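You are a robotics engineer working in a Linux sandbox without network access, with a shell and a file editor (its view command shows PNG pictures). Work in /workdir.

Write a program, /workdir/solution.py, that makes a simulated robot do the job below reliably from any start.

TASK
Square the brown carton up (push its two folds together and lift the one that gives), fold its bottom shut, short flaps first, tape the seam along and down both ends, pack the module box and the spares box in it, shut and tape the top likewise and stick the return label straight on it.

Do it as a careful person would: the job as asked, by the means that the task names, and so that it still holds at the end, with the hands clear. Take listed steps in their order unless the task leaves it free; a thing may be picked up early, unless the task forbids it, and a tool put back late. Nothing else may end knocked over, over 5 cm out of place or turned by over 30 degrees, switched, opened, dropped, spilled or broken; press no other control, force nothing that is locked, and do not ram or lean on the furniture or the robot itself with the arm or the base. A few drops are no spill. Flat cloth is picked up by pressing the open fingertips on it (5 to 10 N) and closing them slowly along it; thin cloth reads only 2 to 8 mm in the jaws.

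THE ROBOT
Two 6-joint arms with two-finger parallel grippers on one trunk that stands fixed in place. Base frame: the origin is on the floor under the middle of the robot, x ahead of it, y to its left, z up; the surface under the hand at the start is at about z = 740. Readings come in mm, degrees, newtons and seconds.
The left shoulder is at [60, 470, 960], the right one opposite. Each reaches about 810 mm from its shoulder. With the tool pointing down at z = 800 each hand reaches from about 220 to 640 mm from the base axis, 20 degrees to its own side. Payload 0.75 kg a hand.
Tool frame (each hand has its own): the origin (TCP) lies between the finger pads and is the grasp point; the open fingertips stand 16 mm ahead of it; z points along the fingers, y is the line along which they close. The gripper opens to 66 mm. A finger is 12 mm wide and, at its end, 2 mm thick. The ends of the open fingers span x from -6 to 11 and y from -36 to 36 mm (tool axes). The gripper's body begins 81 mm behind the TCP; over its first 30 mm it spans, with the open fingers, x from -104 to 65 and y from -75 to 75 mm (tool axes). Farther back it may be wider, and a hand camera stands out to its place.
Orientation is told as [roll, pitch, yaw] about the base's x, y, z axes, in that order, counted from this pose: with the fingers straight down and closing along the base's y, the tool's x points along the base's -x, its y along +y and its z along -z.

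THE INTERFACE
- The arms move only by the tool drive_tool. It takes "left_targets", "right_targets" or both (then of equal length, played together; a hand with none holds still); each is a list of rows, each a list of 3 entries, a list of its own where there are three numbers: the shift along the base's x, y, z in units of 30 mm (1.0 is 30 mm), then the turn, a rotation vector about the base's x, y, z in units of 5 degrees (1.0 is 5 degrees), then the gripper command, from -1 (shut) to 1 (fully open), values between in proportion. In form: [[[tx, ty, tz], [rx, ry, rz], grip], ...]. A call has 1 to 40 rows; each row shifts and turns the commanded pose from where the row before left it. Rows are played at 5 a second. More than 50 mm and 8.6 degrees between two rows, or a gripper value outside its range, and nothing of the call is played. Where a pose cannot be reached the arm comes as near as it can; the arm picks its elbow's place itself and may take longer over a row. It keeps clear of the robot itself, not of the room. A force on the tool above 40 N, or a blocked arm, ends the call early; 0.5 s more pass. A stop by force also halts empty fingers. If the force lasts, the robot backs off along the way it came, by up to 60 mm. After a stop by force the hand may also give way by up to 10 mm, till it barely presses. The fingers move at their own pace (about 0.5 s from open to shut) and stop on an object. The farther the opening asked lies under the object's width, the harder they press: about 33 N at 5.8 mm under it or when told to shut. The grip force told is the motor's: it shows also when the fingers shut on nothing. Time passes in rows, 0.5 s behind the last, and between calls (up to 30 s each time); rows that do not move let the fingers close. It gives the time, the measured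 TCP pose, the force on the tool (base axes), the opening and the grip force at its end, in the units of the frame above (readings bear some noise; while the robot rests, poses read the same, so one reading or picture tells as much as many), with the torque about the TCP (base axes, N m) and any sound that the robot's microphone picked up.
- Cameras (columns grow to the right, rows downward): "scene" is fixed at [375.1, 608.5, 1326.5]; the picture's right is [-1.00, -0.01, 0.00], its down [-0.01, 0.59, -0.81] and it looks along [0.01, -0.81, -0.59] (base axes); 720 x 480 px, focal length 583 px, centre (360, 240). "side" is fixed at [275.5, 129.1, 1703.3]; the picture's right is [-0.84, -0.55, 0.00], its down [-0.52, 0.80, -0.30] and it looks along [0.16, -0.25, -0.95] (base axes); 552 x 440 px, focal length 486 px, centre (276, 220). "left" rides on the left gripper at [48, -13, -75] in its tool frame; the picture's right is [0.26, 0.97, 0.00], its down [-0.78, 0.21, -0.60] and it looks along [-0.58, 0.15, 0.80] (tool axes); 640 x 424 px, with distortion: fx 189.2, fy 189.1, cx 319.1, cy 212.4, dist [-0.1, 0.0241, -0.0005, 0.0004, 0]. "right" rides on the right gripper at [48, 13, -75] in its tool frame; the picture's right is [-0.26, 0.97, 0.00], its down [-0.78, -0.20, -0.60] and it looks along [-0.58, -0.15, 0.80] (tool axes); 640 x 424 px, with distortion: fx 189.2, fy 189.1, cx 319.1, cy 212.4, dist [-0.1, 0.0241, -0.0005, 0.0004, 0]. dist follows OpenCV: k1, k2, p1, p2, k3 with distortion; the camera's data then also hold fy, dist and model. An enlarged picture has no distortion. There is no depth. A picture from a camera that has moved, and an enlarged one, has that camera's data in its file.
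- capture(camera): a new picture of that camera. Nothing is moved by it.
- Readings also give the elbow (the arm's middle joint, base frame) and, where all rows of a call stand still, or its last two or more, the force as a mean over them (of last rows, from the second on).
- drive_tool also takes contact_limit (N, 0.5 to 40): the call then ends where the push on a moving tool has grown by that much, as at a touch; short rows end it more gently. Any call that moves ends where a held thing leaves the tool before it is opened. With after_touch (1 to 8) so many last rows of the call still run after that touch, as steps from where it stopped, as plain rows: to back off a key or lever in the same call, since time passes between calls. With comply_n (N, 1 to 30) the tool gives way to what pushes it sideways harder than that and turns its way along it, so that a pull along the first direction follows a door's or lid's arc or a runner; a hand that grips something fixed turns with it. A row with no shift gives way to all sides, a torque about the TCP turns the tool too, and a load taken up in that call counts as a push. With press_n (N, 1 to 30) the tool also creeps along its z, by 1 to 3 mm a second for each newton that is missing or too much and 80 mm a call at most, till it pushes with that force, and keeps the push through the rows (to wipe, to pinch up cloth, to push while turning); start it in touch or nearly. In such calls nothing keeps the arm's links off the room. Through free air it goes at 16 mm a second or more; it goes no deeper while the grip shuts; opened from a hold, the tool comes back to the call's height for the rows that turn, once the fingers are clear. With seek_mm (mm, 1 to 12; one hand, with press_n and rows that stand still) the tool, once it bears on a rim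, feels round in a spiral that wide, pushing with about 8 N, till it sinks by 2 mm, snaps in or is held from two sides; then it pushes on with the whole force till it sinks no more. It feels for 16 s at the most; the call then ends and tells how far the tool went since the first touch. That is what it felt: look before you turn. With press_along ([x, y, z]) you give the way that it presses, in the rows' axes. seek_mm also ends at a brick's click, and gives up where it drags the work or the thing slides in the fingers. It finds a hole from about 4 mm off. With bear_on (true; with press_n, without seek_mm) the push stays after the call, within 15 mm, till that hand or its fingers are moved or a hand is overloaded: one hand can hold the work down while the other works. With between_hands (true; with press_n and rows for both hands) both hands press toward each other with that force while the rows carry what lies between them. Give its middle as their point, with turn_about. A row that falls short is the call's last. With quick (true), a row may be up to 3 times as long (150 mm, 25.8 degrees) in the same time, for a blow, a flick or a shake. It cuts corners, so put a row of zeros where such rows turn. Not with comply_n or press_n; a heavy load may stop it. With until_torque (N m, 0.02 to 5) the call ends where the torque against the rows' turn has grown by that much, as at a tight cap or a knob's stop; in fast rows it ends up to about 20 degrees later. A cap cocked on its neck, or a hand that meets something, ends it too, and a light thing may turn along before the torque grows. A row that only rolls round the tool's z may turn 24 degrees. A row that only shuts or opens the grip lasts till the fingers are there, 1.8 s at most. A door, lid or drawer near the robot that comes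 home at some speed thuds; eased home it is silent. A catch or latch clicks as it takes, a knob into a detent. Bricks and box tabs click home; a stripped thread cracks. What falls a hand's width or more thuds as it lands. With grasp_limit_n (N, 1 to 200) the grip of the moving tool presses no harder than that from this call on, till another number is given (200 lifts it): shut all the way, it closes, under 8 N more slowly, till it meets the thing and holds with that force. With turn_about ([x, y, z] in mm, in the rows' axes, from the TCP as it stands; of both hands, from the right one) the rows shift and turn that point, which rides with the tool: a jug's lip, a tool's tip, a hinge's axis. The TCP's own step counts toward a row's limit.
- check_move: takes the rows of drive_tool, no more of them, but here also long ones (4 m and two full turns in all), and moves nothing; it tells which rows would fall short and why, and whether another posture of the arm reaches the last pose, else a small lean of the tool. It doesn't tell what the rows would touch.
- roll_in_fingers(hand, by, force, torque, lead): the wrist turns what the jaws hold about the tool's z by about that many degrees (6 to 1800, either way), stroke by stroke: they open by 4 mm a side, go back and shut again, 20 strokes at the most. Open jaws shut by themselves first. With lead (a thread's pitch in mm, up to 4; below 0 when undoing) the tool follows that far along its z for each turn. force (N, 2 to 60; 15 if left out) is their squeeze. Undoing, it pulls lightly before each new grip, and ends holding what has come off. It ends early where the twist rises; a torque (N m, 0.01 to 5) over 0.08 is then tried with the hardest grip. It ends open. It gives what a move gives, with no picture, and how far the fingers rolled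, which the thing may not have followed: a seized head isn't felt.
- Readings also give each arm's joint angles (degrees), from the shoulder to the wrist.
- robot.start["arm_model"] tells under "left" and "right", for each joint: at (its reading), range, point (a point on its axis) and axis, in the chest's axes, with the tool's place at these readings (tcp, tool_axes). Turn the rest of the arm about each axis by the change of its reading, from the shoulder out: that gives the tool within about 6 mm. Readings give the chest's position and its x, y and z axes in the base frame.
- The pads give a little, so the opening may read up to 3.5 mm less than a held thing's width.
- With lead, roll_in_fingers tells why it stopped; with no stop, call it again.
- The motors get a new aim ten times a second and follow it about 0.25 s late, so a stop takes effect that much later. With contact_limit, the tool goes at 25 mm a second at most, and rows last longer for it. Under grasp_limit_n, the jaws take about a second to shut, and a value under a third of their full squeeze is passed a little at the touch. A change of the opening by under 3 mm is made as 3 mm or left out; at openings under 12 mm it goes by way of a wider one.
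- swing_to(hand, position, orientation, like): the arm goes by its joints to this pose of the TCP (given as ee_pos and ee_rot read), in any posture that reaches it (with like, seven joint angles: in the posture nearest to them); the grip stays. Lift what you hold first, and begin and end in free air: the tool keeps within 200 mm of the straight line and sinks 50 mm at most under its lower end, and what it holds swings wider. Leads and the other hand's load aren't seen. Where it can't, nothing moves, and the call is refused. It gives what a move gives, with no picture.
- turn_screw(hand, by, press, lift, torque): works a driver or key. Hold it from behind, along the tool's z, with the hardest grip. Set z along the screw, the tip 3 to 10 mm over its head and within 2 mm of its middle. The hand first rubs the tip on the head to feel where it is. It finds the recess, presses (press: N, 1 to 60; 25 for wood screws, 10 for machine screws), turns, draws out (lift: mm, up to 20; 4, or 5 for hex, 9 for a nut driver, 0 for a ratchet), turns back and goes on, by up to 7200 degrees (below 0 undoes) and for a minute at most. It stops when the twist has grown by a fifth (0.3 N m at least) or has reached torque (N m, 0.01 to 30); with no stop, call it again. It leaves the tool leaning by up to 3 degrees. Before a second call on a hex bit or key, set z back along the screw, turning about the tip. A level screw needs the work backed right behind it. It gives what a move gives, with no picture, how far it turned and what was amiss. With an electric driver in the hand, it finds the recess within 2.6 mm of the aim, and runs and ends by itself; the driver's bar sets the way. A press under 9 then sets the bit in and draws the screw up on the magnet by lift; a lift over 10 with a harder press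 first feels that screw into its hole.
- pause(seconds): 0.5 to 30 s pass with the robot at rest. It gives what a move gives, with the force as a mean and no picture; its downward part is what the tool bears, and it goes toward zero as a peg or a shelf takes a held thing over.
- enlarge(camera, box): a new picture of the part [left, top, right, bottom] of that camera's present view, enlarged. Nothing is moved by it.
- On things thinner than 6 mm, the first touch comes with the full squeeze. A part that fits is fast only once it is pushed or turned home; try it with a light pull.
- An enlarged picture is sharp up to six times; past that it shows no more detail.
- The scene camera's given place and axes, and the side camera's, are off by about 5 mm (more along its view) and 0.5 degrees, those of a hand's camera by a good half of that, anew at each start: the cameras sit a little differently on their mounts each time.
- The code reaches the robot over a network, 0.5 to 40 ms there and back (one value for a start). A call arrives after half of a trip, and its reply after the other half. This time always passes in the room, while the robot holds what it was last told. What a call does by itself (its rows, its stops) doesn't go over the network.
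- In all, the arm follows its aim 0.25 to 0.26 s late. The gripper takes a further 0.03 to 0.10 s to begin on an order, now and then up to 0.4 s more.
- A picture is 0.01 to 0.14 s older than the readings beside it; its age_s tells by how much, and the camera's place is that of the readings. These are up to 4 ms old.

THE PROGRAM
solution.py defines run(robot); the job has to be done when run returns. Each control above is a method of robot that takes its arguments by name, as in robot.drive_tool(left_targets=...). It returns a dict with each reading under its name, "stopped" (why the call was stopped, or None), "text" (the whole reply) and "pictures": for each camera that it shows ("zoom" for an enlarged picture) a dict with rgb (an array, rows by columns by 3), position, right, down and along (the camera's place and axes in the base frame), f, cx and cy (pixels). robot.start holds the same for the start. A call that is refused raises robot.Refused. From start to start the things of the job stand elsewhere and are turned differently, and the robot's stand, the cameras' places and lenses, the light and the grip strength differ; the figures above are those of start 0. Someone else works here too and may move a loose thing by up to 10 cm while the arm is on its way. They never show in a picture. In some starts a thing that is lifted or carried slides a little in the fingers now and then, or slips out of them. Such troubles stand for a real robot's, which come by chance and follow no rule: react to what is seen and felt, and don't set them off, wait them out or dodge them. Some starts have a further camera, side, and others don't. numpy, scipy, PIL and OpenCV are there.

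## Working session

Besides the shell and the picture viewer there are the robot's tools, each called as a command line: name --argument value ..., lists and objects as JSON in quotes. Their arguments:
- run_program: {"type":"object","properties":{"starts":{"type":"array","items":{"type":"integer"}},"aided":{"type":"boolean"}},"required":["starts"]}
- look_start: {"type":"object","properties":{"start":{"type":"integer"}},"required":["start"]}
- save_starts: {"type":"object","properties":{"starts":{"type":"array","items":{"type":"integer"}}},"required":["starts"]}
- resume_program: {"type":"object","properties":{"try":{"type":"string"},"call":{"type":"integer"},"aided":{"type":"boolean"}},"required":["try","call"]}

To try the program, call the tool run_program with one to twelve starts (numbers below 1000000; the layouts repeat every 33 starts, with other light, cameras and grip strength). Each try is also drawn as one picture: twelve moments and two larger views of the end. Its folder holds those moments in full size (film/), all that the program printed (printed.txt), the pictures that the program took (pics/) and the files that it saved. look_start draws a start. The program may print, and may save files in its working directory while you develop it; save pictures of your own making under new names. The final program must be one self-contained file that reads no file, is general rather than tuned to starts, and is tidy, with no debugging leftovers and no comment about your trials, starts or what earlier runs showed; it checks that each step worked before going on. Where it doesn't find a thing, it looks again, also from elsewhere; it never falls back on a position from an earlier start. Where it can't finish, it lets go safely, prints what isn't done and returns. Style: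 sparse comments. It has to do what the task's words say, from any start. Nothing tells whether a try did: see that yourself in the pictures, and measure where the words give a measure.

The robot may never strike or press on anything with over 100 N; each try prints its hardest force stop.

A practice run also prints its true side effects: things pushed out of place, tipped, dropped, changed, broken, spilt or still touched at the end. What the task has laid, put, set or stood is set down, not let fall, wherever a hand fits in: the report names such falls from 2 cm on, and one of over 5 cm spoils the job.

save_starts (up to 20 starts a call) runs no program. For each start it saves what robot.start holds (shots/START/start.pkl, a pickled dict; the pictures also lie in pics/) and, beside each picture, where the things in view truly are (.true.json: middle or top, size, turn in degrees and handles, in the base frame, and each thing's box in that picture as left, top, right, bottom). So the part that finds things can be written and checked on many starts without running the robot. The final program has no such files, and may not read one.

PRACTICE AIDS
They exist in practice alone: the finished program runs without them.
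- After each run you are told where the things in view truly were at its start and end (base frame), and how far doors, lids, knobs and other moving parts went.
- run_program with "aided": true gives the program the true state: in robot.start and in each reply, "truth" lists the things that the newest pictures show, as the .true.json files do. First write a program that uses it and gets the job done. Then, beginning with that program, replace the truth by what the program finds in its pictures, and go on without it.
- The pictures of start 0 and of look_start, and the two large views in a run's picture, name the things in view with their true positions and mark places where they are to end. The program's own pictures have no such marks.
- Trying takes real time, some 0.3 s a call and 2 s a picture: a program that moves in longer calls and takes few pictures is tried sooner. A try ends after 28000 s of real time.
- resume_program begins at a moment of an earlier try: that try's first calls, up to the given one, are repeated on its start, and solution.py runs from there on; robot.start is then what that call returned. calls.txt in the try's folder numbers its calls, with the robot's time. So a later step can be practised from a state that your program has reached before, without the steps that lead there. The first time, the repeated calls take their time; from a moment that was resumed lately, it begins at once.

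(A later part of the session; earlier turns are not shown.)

```bash
cd /workdir; cat src/job.py
```

```text
# ---------------------------------------------------------------- the job

SLACK = np.zeros(3)


def part(ways, i, j=None): return {h: way[i:j] for h, way in ways.items()}


class Job(Watcher):
    def __init__(self, robot):
        super().__init__(robot)
        self.label, self.held, self.hold = return_label(), None, None
        self.fold_height, self.homes = 0.0, {}

    def grasp(self, h, thing, plan, width, idle=None, **limit):
        """Shut the fingers on a thing; the way that plan() gives comes down to the grasp in its third pose."""
        arm, way = self.arm[h], self.approach(thing, lambda: {h: plan()}, idle)[h]
        self.move(h, way[1], hold=1)
        self.settle(h, within=2)
        self.confirm(thing)
        self.move(h, way[2], step=8, hold=1)
        if norm(arm.miss()) > 7:
            raise Trouble(f'the fingers do not get down round the {thing.name}')
        self.move(h, grip=-1, rows=6, **limit)
        if abs(arm.width() - width) > 4:
            raise Trouble(f'the {thing.name} is not between the fingers')
        return way

    def lift(self, h, thing, way, weight):
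        self.held = h, thing, way[:3]
        self.away.append(thing)
        self.arm[h].bear(weight, at(inv(way[2]) @ thing.pose(), cloud(thing.local, 40)))
        self.move(h, way[1::-1], step=12, hold=1)

    def set_down(self, T):
        h, thing, _ = self.held
        arm = self.arm[h]
        self.move(h, up(T, 18), step=15)
        arm.bear()
        self.move(h, T, step=5, hold=1)
        if not arm.gripping() or arm.miss()[2] > 12:
            raise Trouble(f'the {thing.name} does not come down in its place')
        self.move(h, grip=min(1, arm.width() / 33 - 0.15), rows=4, grasp_limit_n=200)
        self.held = None
        self.away.remove(thing)
        self.move(h, up(T, 60), step=15)

    def put_back(self):
        h, _, way = self.held
        self.enter(**{h: way, other(h): [HOME[other(h)]]})
        self.set_down(way[2])

    def carry(self, h, thing, Q, target=None):
        """Bring a box to the pose Q, which rides with the thing `target` if there is one."""
        def plan():
            found = plan_carry(h, thing, Q, self.room(thing))
            if not found:
                raise Trouble(f'the {thing.name} is out of reach')
            return found

        self.move(h, grip=1)
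        way = self.grasp(h, thing, plan, thing.size[1] - 1, other(h), grasp_limit_n=18)
        self.lift(h, thing, way, 1.5)
        grip = inv(way[2]) @ thing.pose()
        Q = way[5] @ grip
        self.move(h, way[3:5], step=20, hold=1)
        if target:
            Q = inv(target.pose()) @ Q
            self.locate(target, self.looks())
            Q = target.pose() @ Q
        T = Q @ inv(self.in_hand(h, thing, grip, other(h)))
        self.move(h, up(T, max(way[4][2, 3] - T[2, 3], 30)))
        self.settle(h, within=2)
        self.set_down(T)
        thing.x = A([*Q[:2, 3], yaw_of(Q)])
        self.move(h, up(T, max(way[4][2, 3] - T[2, 3], 60)))

    def draw_out(self, thing):
        room = self.room(thing)
        h, Q = plan_drawing(thing, room, self.front)
        self.move(h, grip=-1)
        way = self.approach(thing, lambda: {h: drawing(h, thing, Q, room)}, other(h))[h]
        self.move(h, way[1], step=15)
        self.move(h, way[2], step=5)
        self.move(h, push=-5 * EZ, rows=2, hold=1)
        self.move(h, way[3], push=2 * unit(tip(way[3]) - tip(way[2])) - 5 * EZ, step=8, hold=1)
        self.move(h, [up(way[3], 15), way[4]], push=SLACK, step=15)
        thing.x = np.r_[Q[:2, 3], thing.x[2]]
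        self.find(thing)

    def park(self, thing, keep_out, goal=None):
        def plan(*without): return plan_parking(thing, self.room(*without), keep_out, self.front, goal)

        if not graspable(thing, thing.pose(), self.room(thing), self.attempt):
            self.draw_out(thing)
        found = plan(thing)
        if not found and goal is not None and (crowded := plan(*self.boxes)):
            self.clear_away([at(crowded[1], cloud(block([0, 0, 20], [190, 120, 10]), 15))])
            found = plan(thing)
        if not found:
            raise Trouble(f'there is no place for the {thing.name}')
        h, Q = found
        self.carry(h, thing, Q)
        self.find(thing)

    def clear_away(self, clouds, later=()):
        """Set the boxes aside that lie in the way of these clouds of points."""
        zone = Room(footprint(*clouds), [])
        for thing in self.boxes:
            if thing not in self.away and zone(at(thing.pose(), cloud(thing.local, 10))).min() < 12:
                self.park(thing, footprint(*clouds, *later))

    def drag(self, x):
        high = 140 * sd(self.wall_angle() - 1.5)
        self.go(gl=-1, gr=-1)
        ways = self.approach(self.carton, lambda: dragging(self.carton.pose(), place(x), self.room(self.carton), high))
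        self.go(**{h: up(way[1], 14) for h, way in ways.items()}, step=15)
        self.go(**part(ways, 1, 2), step=6)
        self.go(fl=-5 * EZ, fr=-5 * EZ, rows=2, hold=1)
        ways = {h: [up(T, self.arm[h].miss()[2]) for T in way[1:-1]] for h, way in ways.items()}
        self.go(**part(ways, 0, 1), **{'f' + h[0]: 2.5 * unit(tip(way[-1]) - tip(way[-2])) - 5 * EZ for h, way in ways.items()}, rows=2)
        self.go(**part(ways, 1), step=12, hold=1)
        self.go(**{h: up(arm.pose(), 60 + high) for h, arm in self.arm.items()}, fl=SLACK, fr=SLACK)
        self.carton = flat_carton(x)
        self.review()

    def make_room(self):
        for slack in (0, 2, 4, 6, 8):
            room, flat = self.room(self.carton, *self.boxes), flat_carton(self.carton.x[:3])
            plan = plan_squaring(flat, self.boxes, room, self.front, self.station, slack)
            if plan:
                x, clouds = plan
                tube = Tube('inverted', self.station, 90, [90] * 4)
                self.clear_away(clouds, flip_clouds(tube, *plan_flip(tube, room, self.front)))
                if (x == flat.x).all():
                    return
                self.drag(x)
        raise Trouble('there is no room to square the carton up')

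    def wall_angle(self): return 1.5 if self.carton.state == 'flat' else self.carton.x[3]

    def square_up(self):
        if self.wall_angle() > 78 - self.attempt:
            return
        if self.wall_angle() < 15 or spare(squaring(self.carton.pose())) < 2:
            self.make_room()
        carton, planned, a = self.carton, self.carton.x, self.wall_angle()
        self.go(gl=-1, gr=-1)
        self.approach(carton, lambda: squaring(carton.pose()))
        if norm(carton.x[:3] - planned[:3]) > 25:
            raise Trouble('the carton has moved')
        L, R = self.touch_folds(a)
        self.lift_fold(L, R, self.push_folds(R, a))
        self.carton = Tube('lying', carton.x, 85)
        self.review()
        if self.wall_angle() <= 77 - self.attempt:
            self.fold_height = max(self.fold_height - 1.5, -3)
            raise Trouble('the walls do not stand square')

    def touch_folds(self, a):
        """Set a fingertip against each fold; returns the carton's pose as each hand feels it."""
        C = self.carton.pose()
        self.go(left=at_left_fold(C, -110, 28), right=at_right_fold(C, 254, 22))
        self.settle(*HANDS)
        self.confirm(self.carton)
        self.go(left=at_left_fold(C, -109, 5), right=at_right_fold(C, 254, 5), step=4, hold=1)
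        L = up(C, self.feel('left') - BENCH - 1.5)
        self.go(left=at_left_fold(L, -109, 1), fl=-8 * EZ)
        R = up(C, self.feel('right') - BENCH + self.fold_height) @ tf([-8, 0, 0])

        def before_fold(d): return tf(d * C[:3, 0]) @ lifting(R, a)

        self.go(right=[before_fold(19), before_fold(16)], step=4 + a / 4, hold=1)
        self.settle('right', within=0.8)
        self.go(right=before_fold(11), step=3, hold=1)
        R = up(R, np.clip(-self.right.miss()[2], -3, 3))
        self.go(right=before_fold(0), step=4, hold=1)
        return L, R

    def push_folds(self, R, a):
        """Raise the right fold a little and push till it gives; returns the angle of the walls then."""
        def span(): return norm(tip(self.left.pose()) - tip(self.right.pose()))

        ex, b = R[:3, 0], min(a + 22, 90)
        self.go(fl=7 * ex - 8 * EZ, fr=10 * closing(R, a), rows=6, hold=1)
        before = span()
        self.go(right=arc(R, a, b), fr=10 * closing(R, b), step=5, hold=1)
        for force in (14, 18, 22, 26):
            if span() > before - 5:
                self.go(fl=0.75 * force * ex - 8 * EZ, fr=force * closing(R, b), rows=3, hold=1)
        if span() > before - 5:
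            self.go(right=lifting(R, a), fl=SLACK, fr=SLACK, step=8)
            self.fold_height = min(self.fold_height + 1.5, 3)
            raise Trouble('the folds do not give')
        return b

    def lift_fold(self, L, R, a):
        """From the upright on, the left hand is in the way, and the right one holds the carton by pressing down."""
        ex, b = R[:3, 0], min(a + 15, 92)
        self.go(right=arc(R, a, b), fr=11 * closing(R, b), fl=7 * ex - 8 * EZ, step=8)
        self.go(right=arc(R, b, 95), fr=9 * closing(R, 95), fl=6 * ex - 8 * EZ, step=10, hold=1)
        self.go(fr=-6 * ex - 18 * EZ, rows=3, hold=1)
        self.go(left=squaring(L)['left'][3:], fl=SLACK)
        self.go(right=arc(R, 95, OVERBEND), fr=-16 * EZ, step=8, hold=2)
        for force in (20, 24, 28):
            if tip(self.right.pose())[2] > at(R, right_fold(OVERBEND))[2] + 4:
                self.go(fr=-force * EZ, rows=2, hold=2)
        self.go(right=arc(R, OVERBEND, 115), fr=SLACK, step=10)
        self.go(right=arc(up(R, 2), 115, 88), step=10)
        self.go(right=up(self.right.goal, 12), step=4)
        self.go(right=tf(50 * ex + 60 * EZ) @ self.right.goal)

    def stand(self):
        tube, arm = self.carton, self.right
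        if tube.state == 'lying':
            self.clear_away([tube_cloud(tube, standing(tube, self.station)[1])])
            self.go(gr=1)
            way = self.approach(tube, lambda: {'right': standing(tube, self.station)[0]}, 'left')['right']
            self.go(right=way[1], step=15)
            self.settle('right')
            self.confirm(tube)
            self.go(right=way[2:4], step=12, hold=1)
            self.pinch('right')
            arm.bear(1.1, at(inv(way[3]), [tube.middle()[:3, 3]]))
            self.go(right=way[4:-2], step=15, hold=1)
            arm.bear()
            self.go(right=way[-2], step=5, hold=1)
            self.go(gr=-0.3, rows=4)
            self.go(right=way[-1], step=15)
            self.carton = Tube('inverted', landing(self.station), tube.x[3])
            self.find(self.carton)
        self.slide()

    def measure(self):
        if not self.locate(self.carton, self.looks()) and not self.attempt:
            raise Trouble('the carton is not where it should be')
        return self.carton.rim()

    def fold_short_flaps(self):
        """The right hand stays on both of them."""
        tube = self.carton

        def ways():
            U = tube.rim()
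            return {'left': [up(short_left(U, -15), 70), short_left(U, -15), short_left(U, 105)],
                    'right': [up(short_right(U, -12), 50), short_right(U, -12), on_both_short(U)]}

        self.go(gl=-0.33, gr=1)
        way = self.approach(tube, ways)
        self.confirm(tube)
        self.go(**part(way, 1, 2))
        U = tube.rim()
        ex = U[:3, 0]
        self.go(left=short_left(U, 0), right=short_right(U, 0), step=8)
        self.go(left=short_left(U, 15), right=short_right(U, 15), fl=4 * ex, fr=-4 * ex, step=5)
        self.go(left=[short_left(U, a) for a in range(30, 106, 15)], right=[short_right(U, a) for a in range(30, 106, 15)],
                fl=-5 * EZ, fr=-4 * EZ, step=10)
        self.go(right=on_both_short(U), step=6, hold=1)
        self.go(left=[short_left(U, 60), up(short_left(U, -15), 45)], fl=SLACK, fr=-10 * EZ, hold=1)
        tube.x[[3, 5, 7]] = 89, 100, 100
        if not self.locate(tube, self.looks()) or tube.x[3] < 80:
            tube.x[[3, 5, 7]] = 70, 0, 0
            raise Trouble('the short flaps have not gone in')

    def take_long_flap(self):
        """A twist bends the left flap over the short ones without pushing the carton away, and frees the right hand."""
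        tube = self.carton
        U = tube.rim()
        way = creasing(U, min(tube.x[6], 57))
        self.enter(U[2, 3] + 20, left=way)
        self.go(gl=0.1 if tube.x[6] < 35 else -0.15, rows=2)
        self.go(left=way[1], step=15, hold=1)
        self.pinch('left')
        self.go(left=way[2:8], fl=-5 * EZ, turn=4, hold=1)
        if self.right.push.any():
            self.go(right=up(self.right.goal, 110), fr=SLACK, step=15)
        self.go(left=way[8:], turn=4, hold=1)
        tube.x[5:] = 90, 57, 90

    def fold_long_flap(self, h):
        """The push is straight down, unless the other hand holds the carton."""
        tube, side, press = self.carton, -SIGN[h], self.arm[other(h)].push

        def on(a): return long_flap(tube.rim(), h, side, a)

        a = min(tube.x[5 + side], 75)
        self.move(h, grip=-1)
        self.enter(tube.rim()[2, 3] + 20, **{h: [back(on(a - 15), 65), on(a - 15), on(90)]})
        inward, a = -side * self.measure()[:3, 1] * press.any(), min(tube.x[5 + side], 75)
        self.move(h, on(a - 15))
        self.move(h, on(a), step=8)
        for b in (b for b in (-10, 15, 35, 52, 72, 90) if b > a + 5):
            force = min(1 + (b - a) / 4, 5 + b / 10) if b < 90 else 18
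            self.move(h, on(b), push=force * (cd(b) * inward - sd(b) * EZ), step=6, hold=b // 90,
                      **{'f' + other(h)[0]: press - 0.7 * force * cd(b) * inward})
            if b > 70 and self.arm[h].miss()[2] > 8:
                raise Trouble('a long flap does not go down')
        if self.arm[h].miss()[2] < -9:
            raise Trouble('the hand has slipped off a long flap')
        tube.x[5 + side] = 90

    def fold_long_flaps(self):
        """The left hand stays on both of them."""
        tube = self.carton
        self.fold_long_flap('right')
        if self.left.gripping():
            self.go(fl=SLACK)
            self.unpinch('left', grip=-0.35)
            self.go(left=up(self.left.goal, 45))
            tube.x[6] = 40
        self.fold_long_flap('left')
        U = tube.rim()
        one = self.left.goal
        self.go(left=up(one, 7), fl=SLACK, step=4)
        for share in (0.33, 0.67, 1):
            self.go(left=up(blend(one, on_both_long(U), share), 7), gl=2 * share - 1, step=8)
        self.go(left=on_both_long(U), fl=-14 * EZ, step=3, hold=1)
        self.go(right=up(self.right.goal, 100), fr=SLACK)
        tube.x[3:] = 90
        self.stand_by('right', tube)
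        self.carton = self.likeliest(self.looks(), [tube, *variants(tube)]) or tube
        if min(self.carton.x[[4, 6]]) < 75 or self.left.miss()[2] > 10:
            raise Trouble('a long flap stands open')

    def shove_gun(self, x):
        self.go(gr=0.5)
        way = self.grasp('right', self.gun, lambda: shoving_gun(self.gun.pose(), place(x), self.room(self.gun)), 21)
        self.go(right=way[3], step=8, turn=2, hold=1)
        self.gun.x = x
        self.go(gr=0.5, rows=4)
        self.go(right=way[4], step=15)

    def take_gun(self):
        """A gun that lies too near the trunk or the carton is slid away first."""
        gun = self.gun

        def plan():
            if gun_ease(gun.x, self.carton) < 1:
                raise Trouble('the tape gun is hard to reach')
            return reaching_gun(gun.pose())

        if gun_ease(gun.x, self.carton) < 4:
            self.shove_gun(plan_gun(gun, self.homes.setdefault(gun.name, gun.x), self.carton, self.room(gun)))
        self.go(gr=0.5)
        self.lift('right', gun, self.grasp('right', gun, plan, 21), 4.5)

    def return_gun(self):
        """If the gun was slid away or has slipped from the hand, it goes back to its place."""
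        gun = self.gun
        for _ in range(3 * (gun.name in self.homes)):
            self.find(gun)
            off = gun.x - self.homes[gun.name]
            if norm(off[:2]) > 25 or abs(wrap(off[2])) > 12:
                self.shove_gun(self.homes[gun.name])
            else:
                break

    def roll_on_end(self, inward, *poses):
        """Press the roller on an end wall at each pose, harder till tape is heard to run; returns the sounds at each."""
        force, sounds = 8, []
        for T in poses:
            for force in range(force, 13, 2):
                self.go(right=T, fr=force * inward, fl=-0.7 * force * inward - 16 * EZ, rows=3, step=6, hold=1)
                if 'rip' in self.heard:
                    break
            sounds.append(self.listen())
        return sounds

    def tape(self):
        """Roll the tape up one end, along the seam and down the other end; tells whether it was heard to run so."""
        U = self.carton.rim()
        grip = self.in_hand('right', self.gun, inv(gun_grip()))

        def T(*p): return rolling(U, *p) @ inv(grip)
        def aside(z): return U @ tool([-70, 55, z], -50, 45)

        self.enter(right=taping(U, grip))
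        grip = self.in_hand('right', self.gun, grip, 'left', 'scene')
        if self.gun.match < 0.5 and self.attempt < 2:
            raise Trouble('the tape gun has turned in the fingers')
        ex, self.right.point = U[:3, 0], at(grip, ROLLER + [0, 0, 29])
        self.go(right=T(132, -37, 35))
        self.settle('right')
        self.listen()
        self.go(right=T(115, -37, 35), step=5)
        _, near = self.roll_on_end(-ex, T(115, -37, 37), T(115, -4, 37))
        self.go(right=T(114, 22, 30), fr=SLACK, fl=-14 * EZ, step=4)
        self.go(right=[T(92, 22, 22), T(90, 12, 20)], step=6)
        self.go(fr=-7 * EZ, rows=3, hold=1)
        self.go(right=T(25, 12, 10), fr=-2 * ex - 7 * EZ, step=8, hold=1)
        self.go(left=up(self.left.goal, 30), fl=SLACK, step=10)
        self.go(left=aside(35), gl=0)
        self.go(left=aside(3.5), step=8)
        self.go(fl=-16 * EZ, rows=3, hold=1)
        self.go(right=[T(-50, 12, -20), T(-90, 12, -44)], step=8, hold=1)
        self.go(right=[T(-112, 15, -50), T(-124, 3, -55)], fr=SLACK, fl=-3 * ex - 16 * EZ, step=5, hold=1)
        along = self.listen()
        for z in A([-17, -26]) - np.clip(self.right.miss()[2], -3, 9):  # close under the rim the gun may catch
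            self.go(right=T(-125, z, -58), fr=SLACK, fl=-3 * ex - 16 * EZ, step=5, hold=1)
            corner, far = self.roll_on_end(ex, T(-115, z, -62), T(-115, z - 26, -62))
            along += corner
            if far:
                break
        self.go(right=T(-140, z - 26, -58), fr=SLACK, step=8)
        self.right.point = TIP
        self.go(right=[T(-140, 50, -25), T(0, 70, 0)], step=20)
        return 'rip' in near and along.count('rip') > 6 and far.startswith('rip') and 'snap' not in near + along

    def ends_taped(self):
        """Look at each end wall; None stands for one that is not to be seen."""
        U = self.carton.rim()
        sights = ([eye(at(U, [104, 0, -20]), far, yaw_of(U) + aside, 45)] for aside in (145, 135, 125) for far in (300, 260))
        self.enter(right=easiest('right', sights, 12, self.room()))
        views = self.looks()
        return [tape_shows(views, U, end) for end in (1, -1)]

    def seal(self):
        if max(self.carton.x[[4, 6]]) < 75:
            self.slide()
            if self.carton.x[3] < 80:
                self.bend(132, 0)
                self.slide()
            if max(self.carton.x[[4, 6]]) < 41:
                self.fold_short_flaps()
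            self.take_long_flap()
        self.fold_long_flaps()
        self.take_gun()
        whole = self.tape()
        self.go(left=up(self.left.goal, 15), fl=SLACK, step=5)
        self.go(left=back(up(self.left.goal, 15), 70))
        self.put_back()
        self.review()
        if min(self.carton.x[[4, 6]]) < 78:
            raise Trouble('the tape does not hold the flaps')
        self.carton = Tube(self.carton.state, self.carton.x, 90, [90] * 4, taped=True)
        seen = self.ends_taped()
        if not (whole and False not in seen or self.attempt > 2 and (whole or all(seen))):
            raise Trouble('the tape has not run from end to end')

    def turn_over(self):
        tube = self.carton
        if tube.state == 'upright':
            return
        x, sense = plan_flip(tube, self.room(tube, *self.boxes), self.front)
        self.clear_away(flip_clouds(tube, x, sense))
        self.go(gl=1, gr=1)
        ways = self.approach(tube, lambda: flipping(tube.x, x, sense)[0])
        path = flipping(tube.x, x, sense)[1]

        def squeeze(i, force=7): return {'f' + h[0]: -SIGN[h] * force * path[i][:3, :3] @ DIAGONAL for h in HANDS}

        self.go(**part(ways, 1, 2))
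        self.settle(*HANDS)
        self.confirm(tube)
        self.go(**part(ways, 2, 3), step=6)
        self.go(**squeeze(0), rows=4, hold=1)
        self.go(**part(ways, 3, 5), step=15)
        self.go(**part(ways, 5, 14), **squeeze(11))
        self.go(**part(ways, 14, -3), **squeeze(-1), hold=1)
        self.go(**part(ways, -3, -2), step=6, hold=1)
        self.carton = Tube('upright', x)
        self.go(**squeeze(0, 0), rows=3)
        self.go(**part(ways, -2, -1), step=10)
        self.go(**part(ways, -1))
        self.find(self.carton)

    def pinch(self, *hands):
        self.go(**{'g' + h[0]: -1 for h in hands}, rows=4)
        if not all(1 < self.arm[h].width() < 6 for h in hands):
            raise Trouble('the card is not between the fingers')

    def unpinch(self, *hands, grip=0.1):
        self.go(**{'g' + h[0]: grip for h in hands}, rows=3)
        self.go(**{h: back(self.arm[h].goal, 60) for h in hands})

    def slide(self):
        """Draw the open carton to the station, if it is not there."""
        tube = self.carton
        for i in range(3):
            tube.face(self.station[2])
            wide = max(tube.x[[4, 6]]) < 35
            shift, turn = (32, 12) if not wide else (12, 6) if self.attempt else (20, 9)
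            off = tube.x[:3] - self.station
            if norm(off[:2]) < shift and abs(off[2]) < turn and (i or in_tape_reach(tube)):
                return
            self.clear_away([tube_cloud(tube, [tube.middle(), tube.middle([*self.station, 90])])])
            h = max(HANDS, key=lambda h: min(spare(sliding(tube, self.station, h)), 10) + (h == 'right') * (3 if wide else -3))
            self.move(h, grip=0.2 if wide else -0.1)
            way = self.approach(tube, lambda: sliding(tube, self.station, h), other(h))[h]
            self.move(h, way[1], step=15, hold=1)
            self.pinch(h)
            self.move(h, way[2:], step=20, hold=1)
            tube.x[:3] = self.station
            self.unpinch(h, grip=0.1 if wide else -0.35)
            self.find(tube)
        raise Trouble('the carton does not come along')

    def bend(self, walls, flaps):
        """Bend the walls or the long flaps to these angles, and let them spring back."""
        tube = self.carton
        self.go(gl=0.2, gr=0.2)
        ways = self.approach(tube, lambda: bending(tube, walls, flaps))
        self.go(**part(ways, 1, 2), step=15, hold=1)
        self.pinch(*HANDS)
        self.go(**part(ways, 2), hold=1)
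        self.go(**{h: way[-2:-5:-1] for h, way in ways.items()})
        tube.x[[3, 4, 6]] = min(walls, 90), 0.45 * flaps, 0.45 * flaps
        self.unpinch(*HANDS)
        self.find(tube)

    def open_up(self):
        self.slide()
        self.bend(90, -60)
        self.slide()

    def pack(self, thing):
        tube = self.carton
        Q = up(tube.pose(), 7 + sum(t.size[2] for t in self.boxes if t in self.away))
        self.find(thing)
        if (np.abs(at(inv(Q), thing.pose()[:3, 3]))[:2] > [100, 70]).any():
            if not plan_carry('right', thing, Q, self.room(thing), margin=min(3 * self.attempt, 6)):
                self.park(thing, 0 * self.unknown, Q)
            self.carry('right', thing, Q, tube)
        self.away.append(thing)

    def peel(self):
        feeder = self.feeder
        self.find(feeder)
        hold = label_hold(up(feeder.pose(), 75), label_place(self.carton.rim()))
        self.go(gl=-0.2)
        way = self.approach(feeder, lambda: {'left': peeling(up(feeder.pose(), 75), hold)}, 'right')['left']
        self.go(left=way[1])
        self.settle('left')
        self.confirm(feeder)
        self.go(left=way[2], step=8, hold=1)
        self.go(gl=-1, rows=4)
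        self.go(left=way[3], step=4, hold=1)
        self.go(left=way[4], step=6, hold=1)
        self.go(left=way[5], step=15, hold=1)
        paper = at(feeder.pose(), np.insert(border(0, (50, 84)), 2, 75, axis=1))[None]
        if np.median([(v.shows(paper) @ colours('white', 'grey')).mean() for v in self.looks()]) > 0.7:
            raise Trouble('the label has stayed on the feeder')
        self.hold = hold

    def pat(self, Q, *places):
        self.go(gr=0.1)
        self.enter(Q[2, 3], right=[over_label(Q, places[0], 60), over_label(Q, places[-1], 0)])
        for y in places:
            self.go(right=over_label(Q, y, 15), step=15)
            self.go(right=over_label(Q, y, 3), step=6)
            self.go(fr=-6 * EZ, rows=2, hold=1)
            self.go(right=up(self.right.goal, 12), fr=SLACK)

    def lay_label(self):
        tube, hold, grip = self.carton, self.hold, label_grip(self.hold)
        self.left.bear(0, at(grip, cloud(self.label.local, 30)))
        way = self.approach(tube, lambda: {'left': laying(label_place(tube.rim()), hold)}, 'right')['left']
        self.left.bear()
        Q = label_place(tube.rim())
        self.go(left=up(way[1], 14))
        slip = grip @ inv(self.in_hand('left', self.label, grip, 'right', 'scene'))
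        self.go(left=up(way[1], 14) @ slip)
        self.settle('left')
        self.go(left=[T @ slip for T in way[1:]], step=4, hold=1)
        self.pat(Q, 40, 15)
        self.hold = None
        self.go(left=on_label(Q, -35, 14, hold, 62) @ slip, gl=-0.6, rows=4)
        self.go(left=on_label(Q, -70, 14, hold, 62) @ slip, step=5, hold=1)
        self.go(left=on_label(Q, -120, 80, hold, 62))

    def stick(self):
        tube = self.carton
        if self.hold:
            self.lay_label()
        Q = label_place(tube.rim())
        self.pat(Q, -10, -30, -44)
        self.go(right=over_label(Q, -44, 90))
        self.find(tube)
        label = return_label(Q[2, 3] + 0.5 - BENCH, [*Q[:2, 3], yaw_of(Q)])
        if not self.locate(label, self.looks(), 80):
            raise Trouble('the label is not to be seen on the carton')
        if abs(wrap(label.x[2] - tube.x[2], 90)) > 6:
            print('Not done: the label is not straight')

    def let_go(self):
        """Release what is pinched, draw the hands back, and put back what has been taken up."""
        keep = self.held[0] if self.held else 'left' if self.hold else None
        pressing = [h for h, arm in self.arm.items() if arm.goal[2, 2] < -0.6 and not arm.gripping()]
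        for h, arm in self.arm.items():
            arm.relax()
            arm.point = TIP
            if h != keep or self.held and not arm.gripping():
                arm.bear()
            if h != keep and arm.gripping():
                self.move(h, grip=min(1, arm.width() / 33 - 0.3), rows=3, grasp_limit_n=200)
        for h, arm in self.arm.items():
            with suppress(Trouble):
                away = EZ if h in pressing else np.maximum(-arm.goal[:3, 2], [-1, -1, 0.5])
                self.move(h, tf(50 * away) @ arm.goal, step=12, hold=1)
        if self.held and self.arm[keep].gripping():
            self.put_back()
        elif self.held:
            lost, self.held = self.held[1], None
            self.homes.setdefault(lost.name, lost.x)
            self.away.remove(lost)
            self.move(keep, grip=1, grasp_limit_n=200)

    def steps(self):
        return [('finding the things', self.survey), ('squaring the carton up', self.square_up), ('standing it on end', self.stand),
                ('shutting and taping its bottom', self.seal), ('turning it over', self.turn_over), ('spreading its flaps', self.open_up),
                *((f'packing the {thing.name}', lambda thing=thing: self.pack(thing)) for thing in self.boxes),
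                ('shutting and taping its top', self.seal), ('peeling the label off', self.peel), ('sticking it on', self.stick),
                ('putting the tape gun back', self.return_gun)]


def run(robot):
    job = Job(robot)
    steps = job.steps()
    for i, (what, step) in enumerate(steps):
        for job.attempt in range(8):
            try:
                if job.attempt:
                    job.let_go()
                if job.attempt and i:
                    job.review()
                step()
                break
            except Trouble as why:
                print(f'Trouble with {what}: {why}')
        else:
            with suppress(Trouble):
                job.let_go()
            print('Not done:', ', '.join(what for what, _ in steps[i:]))
            return
```

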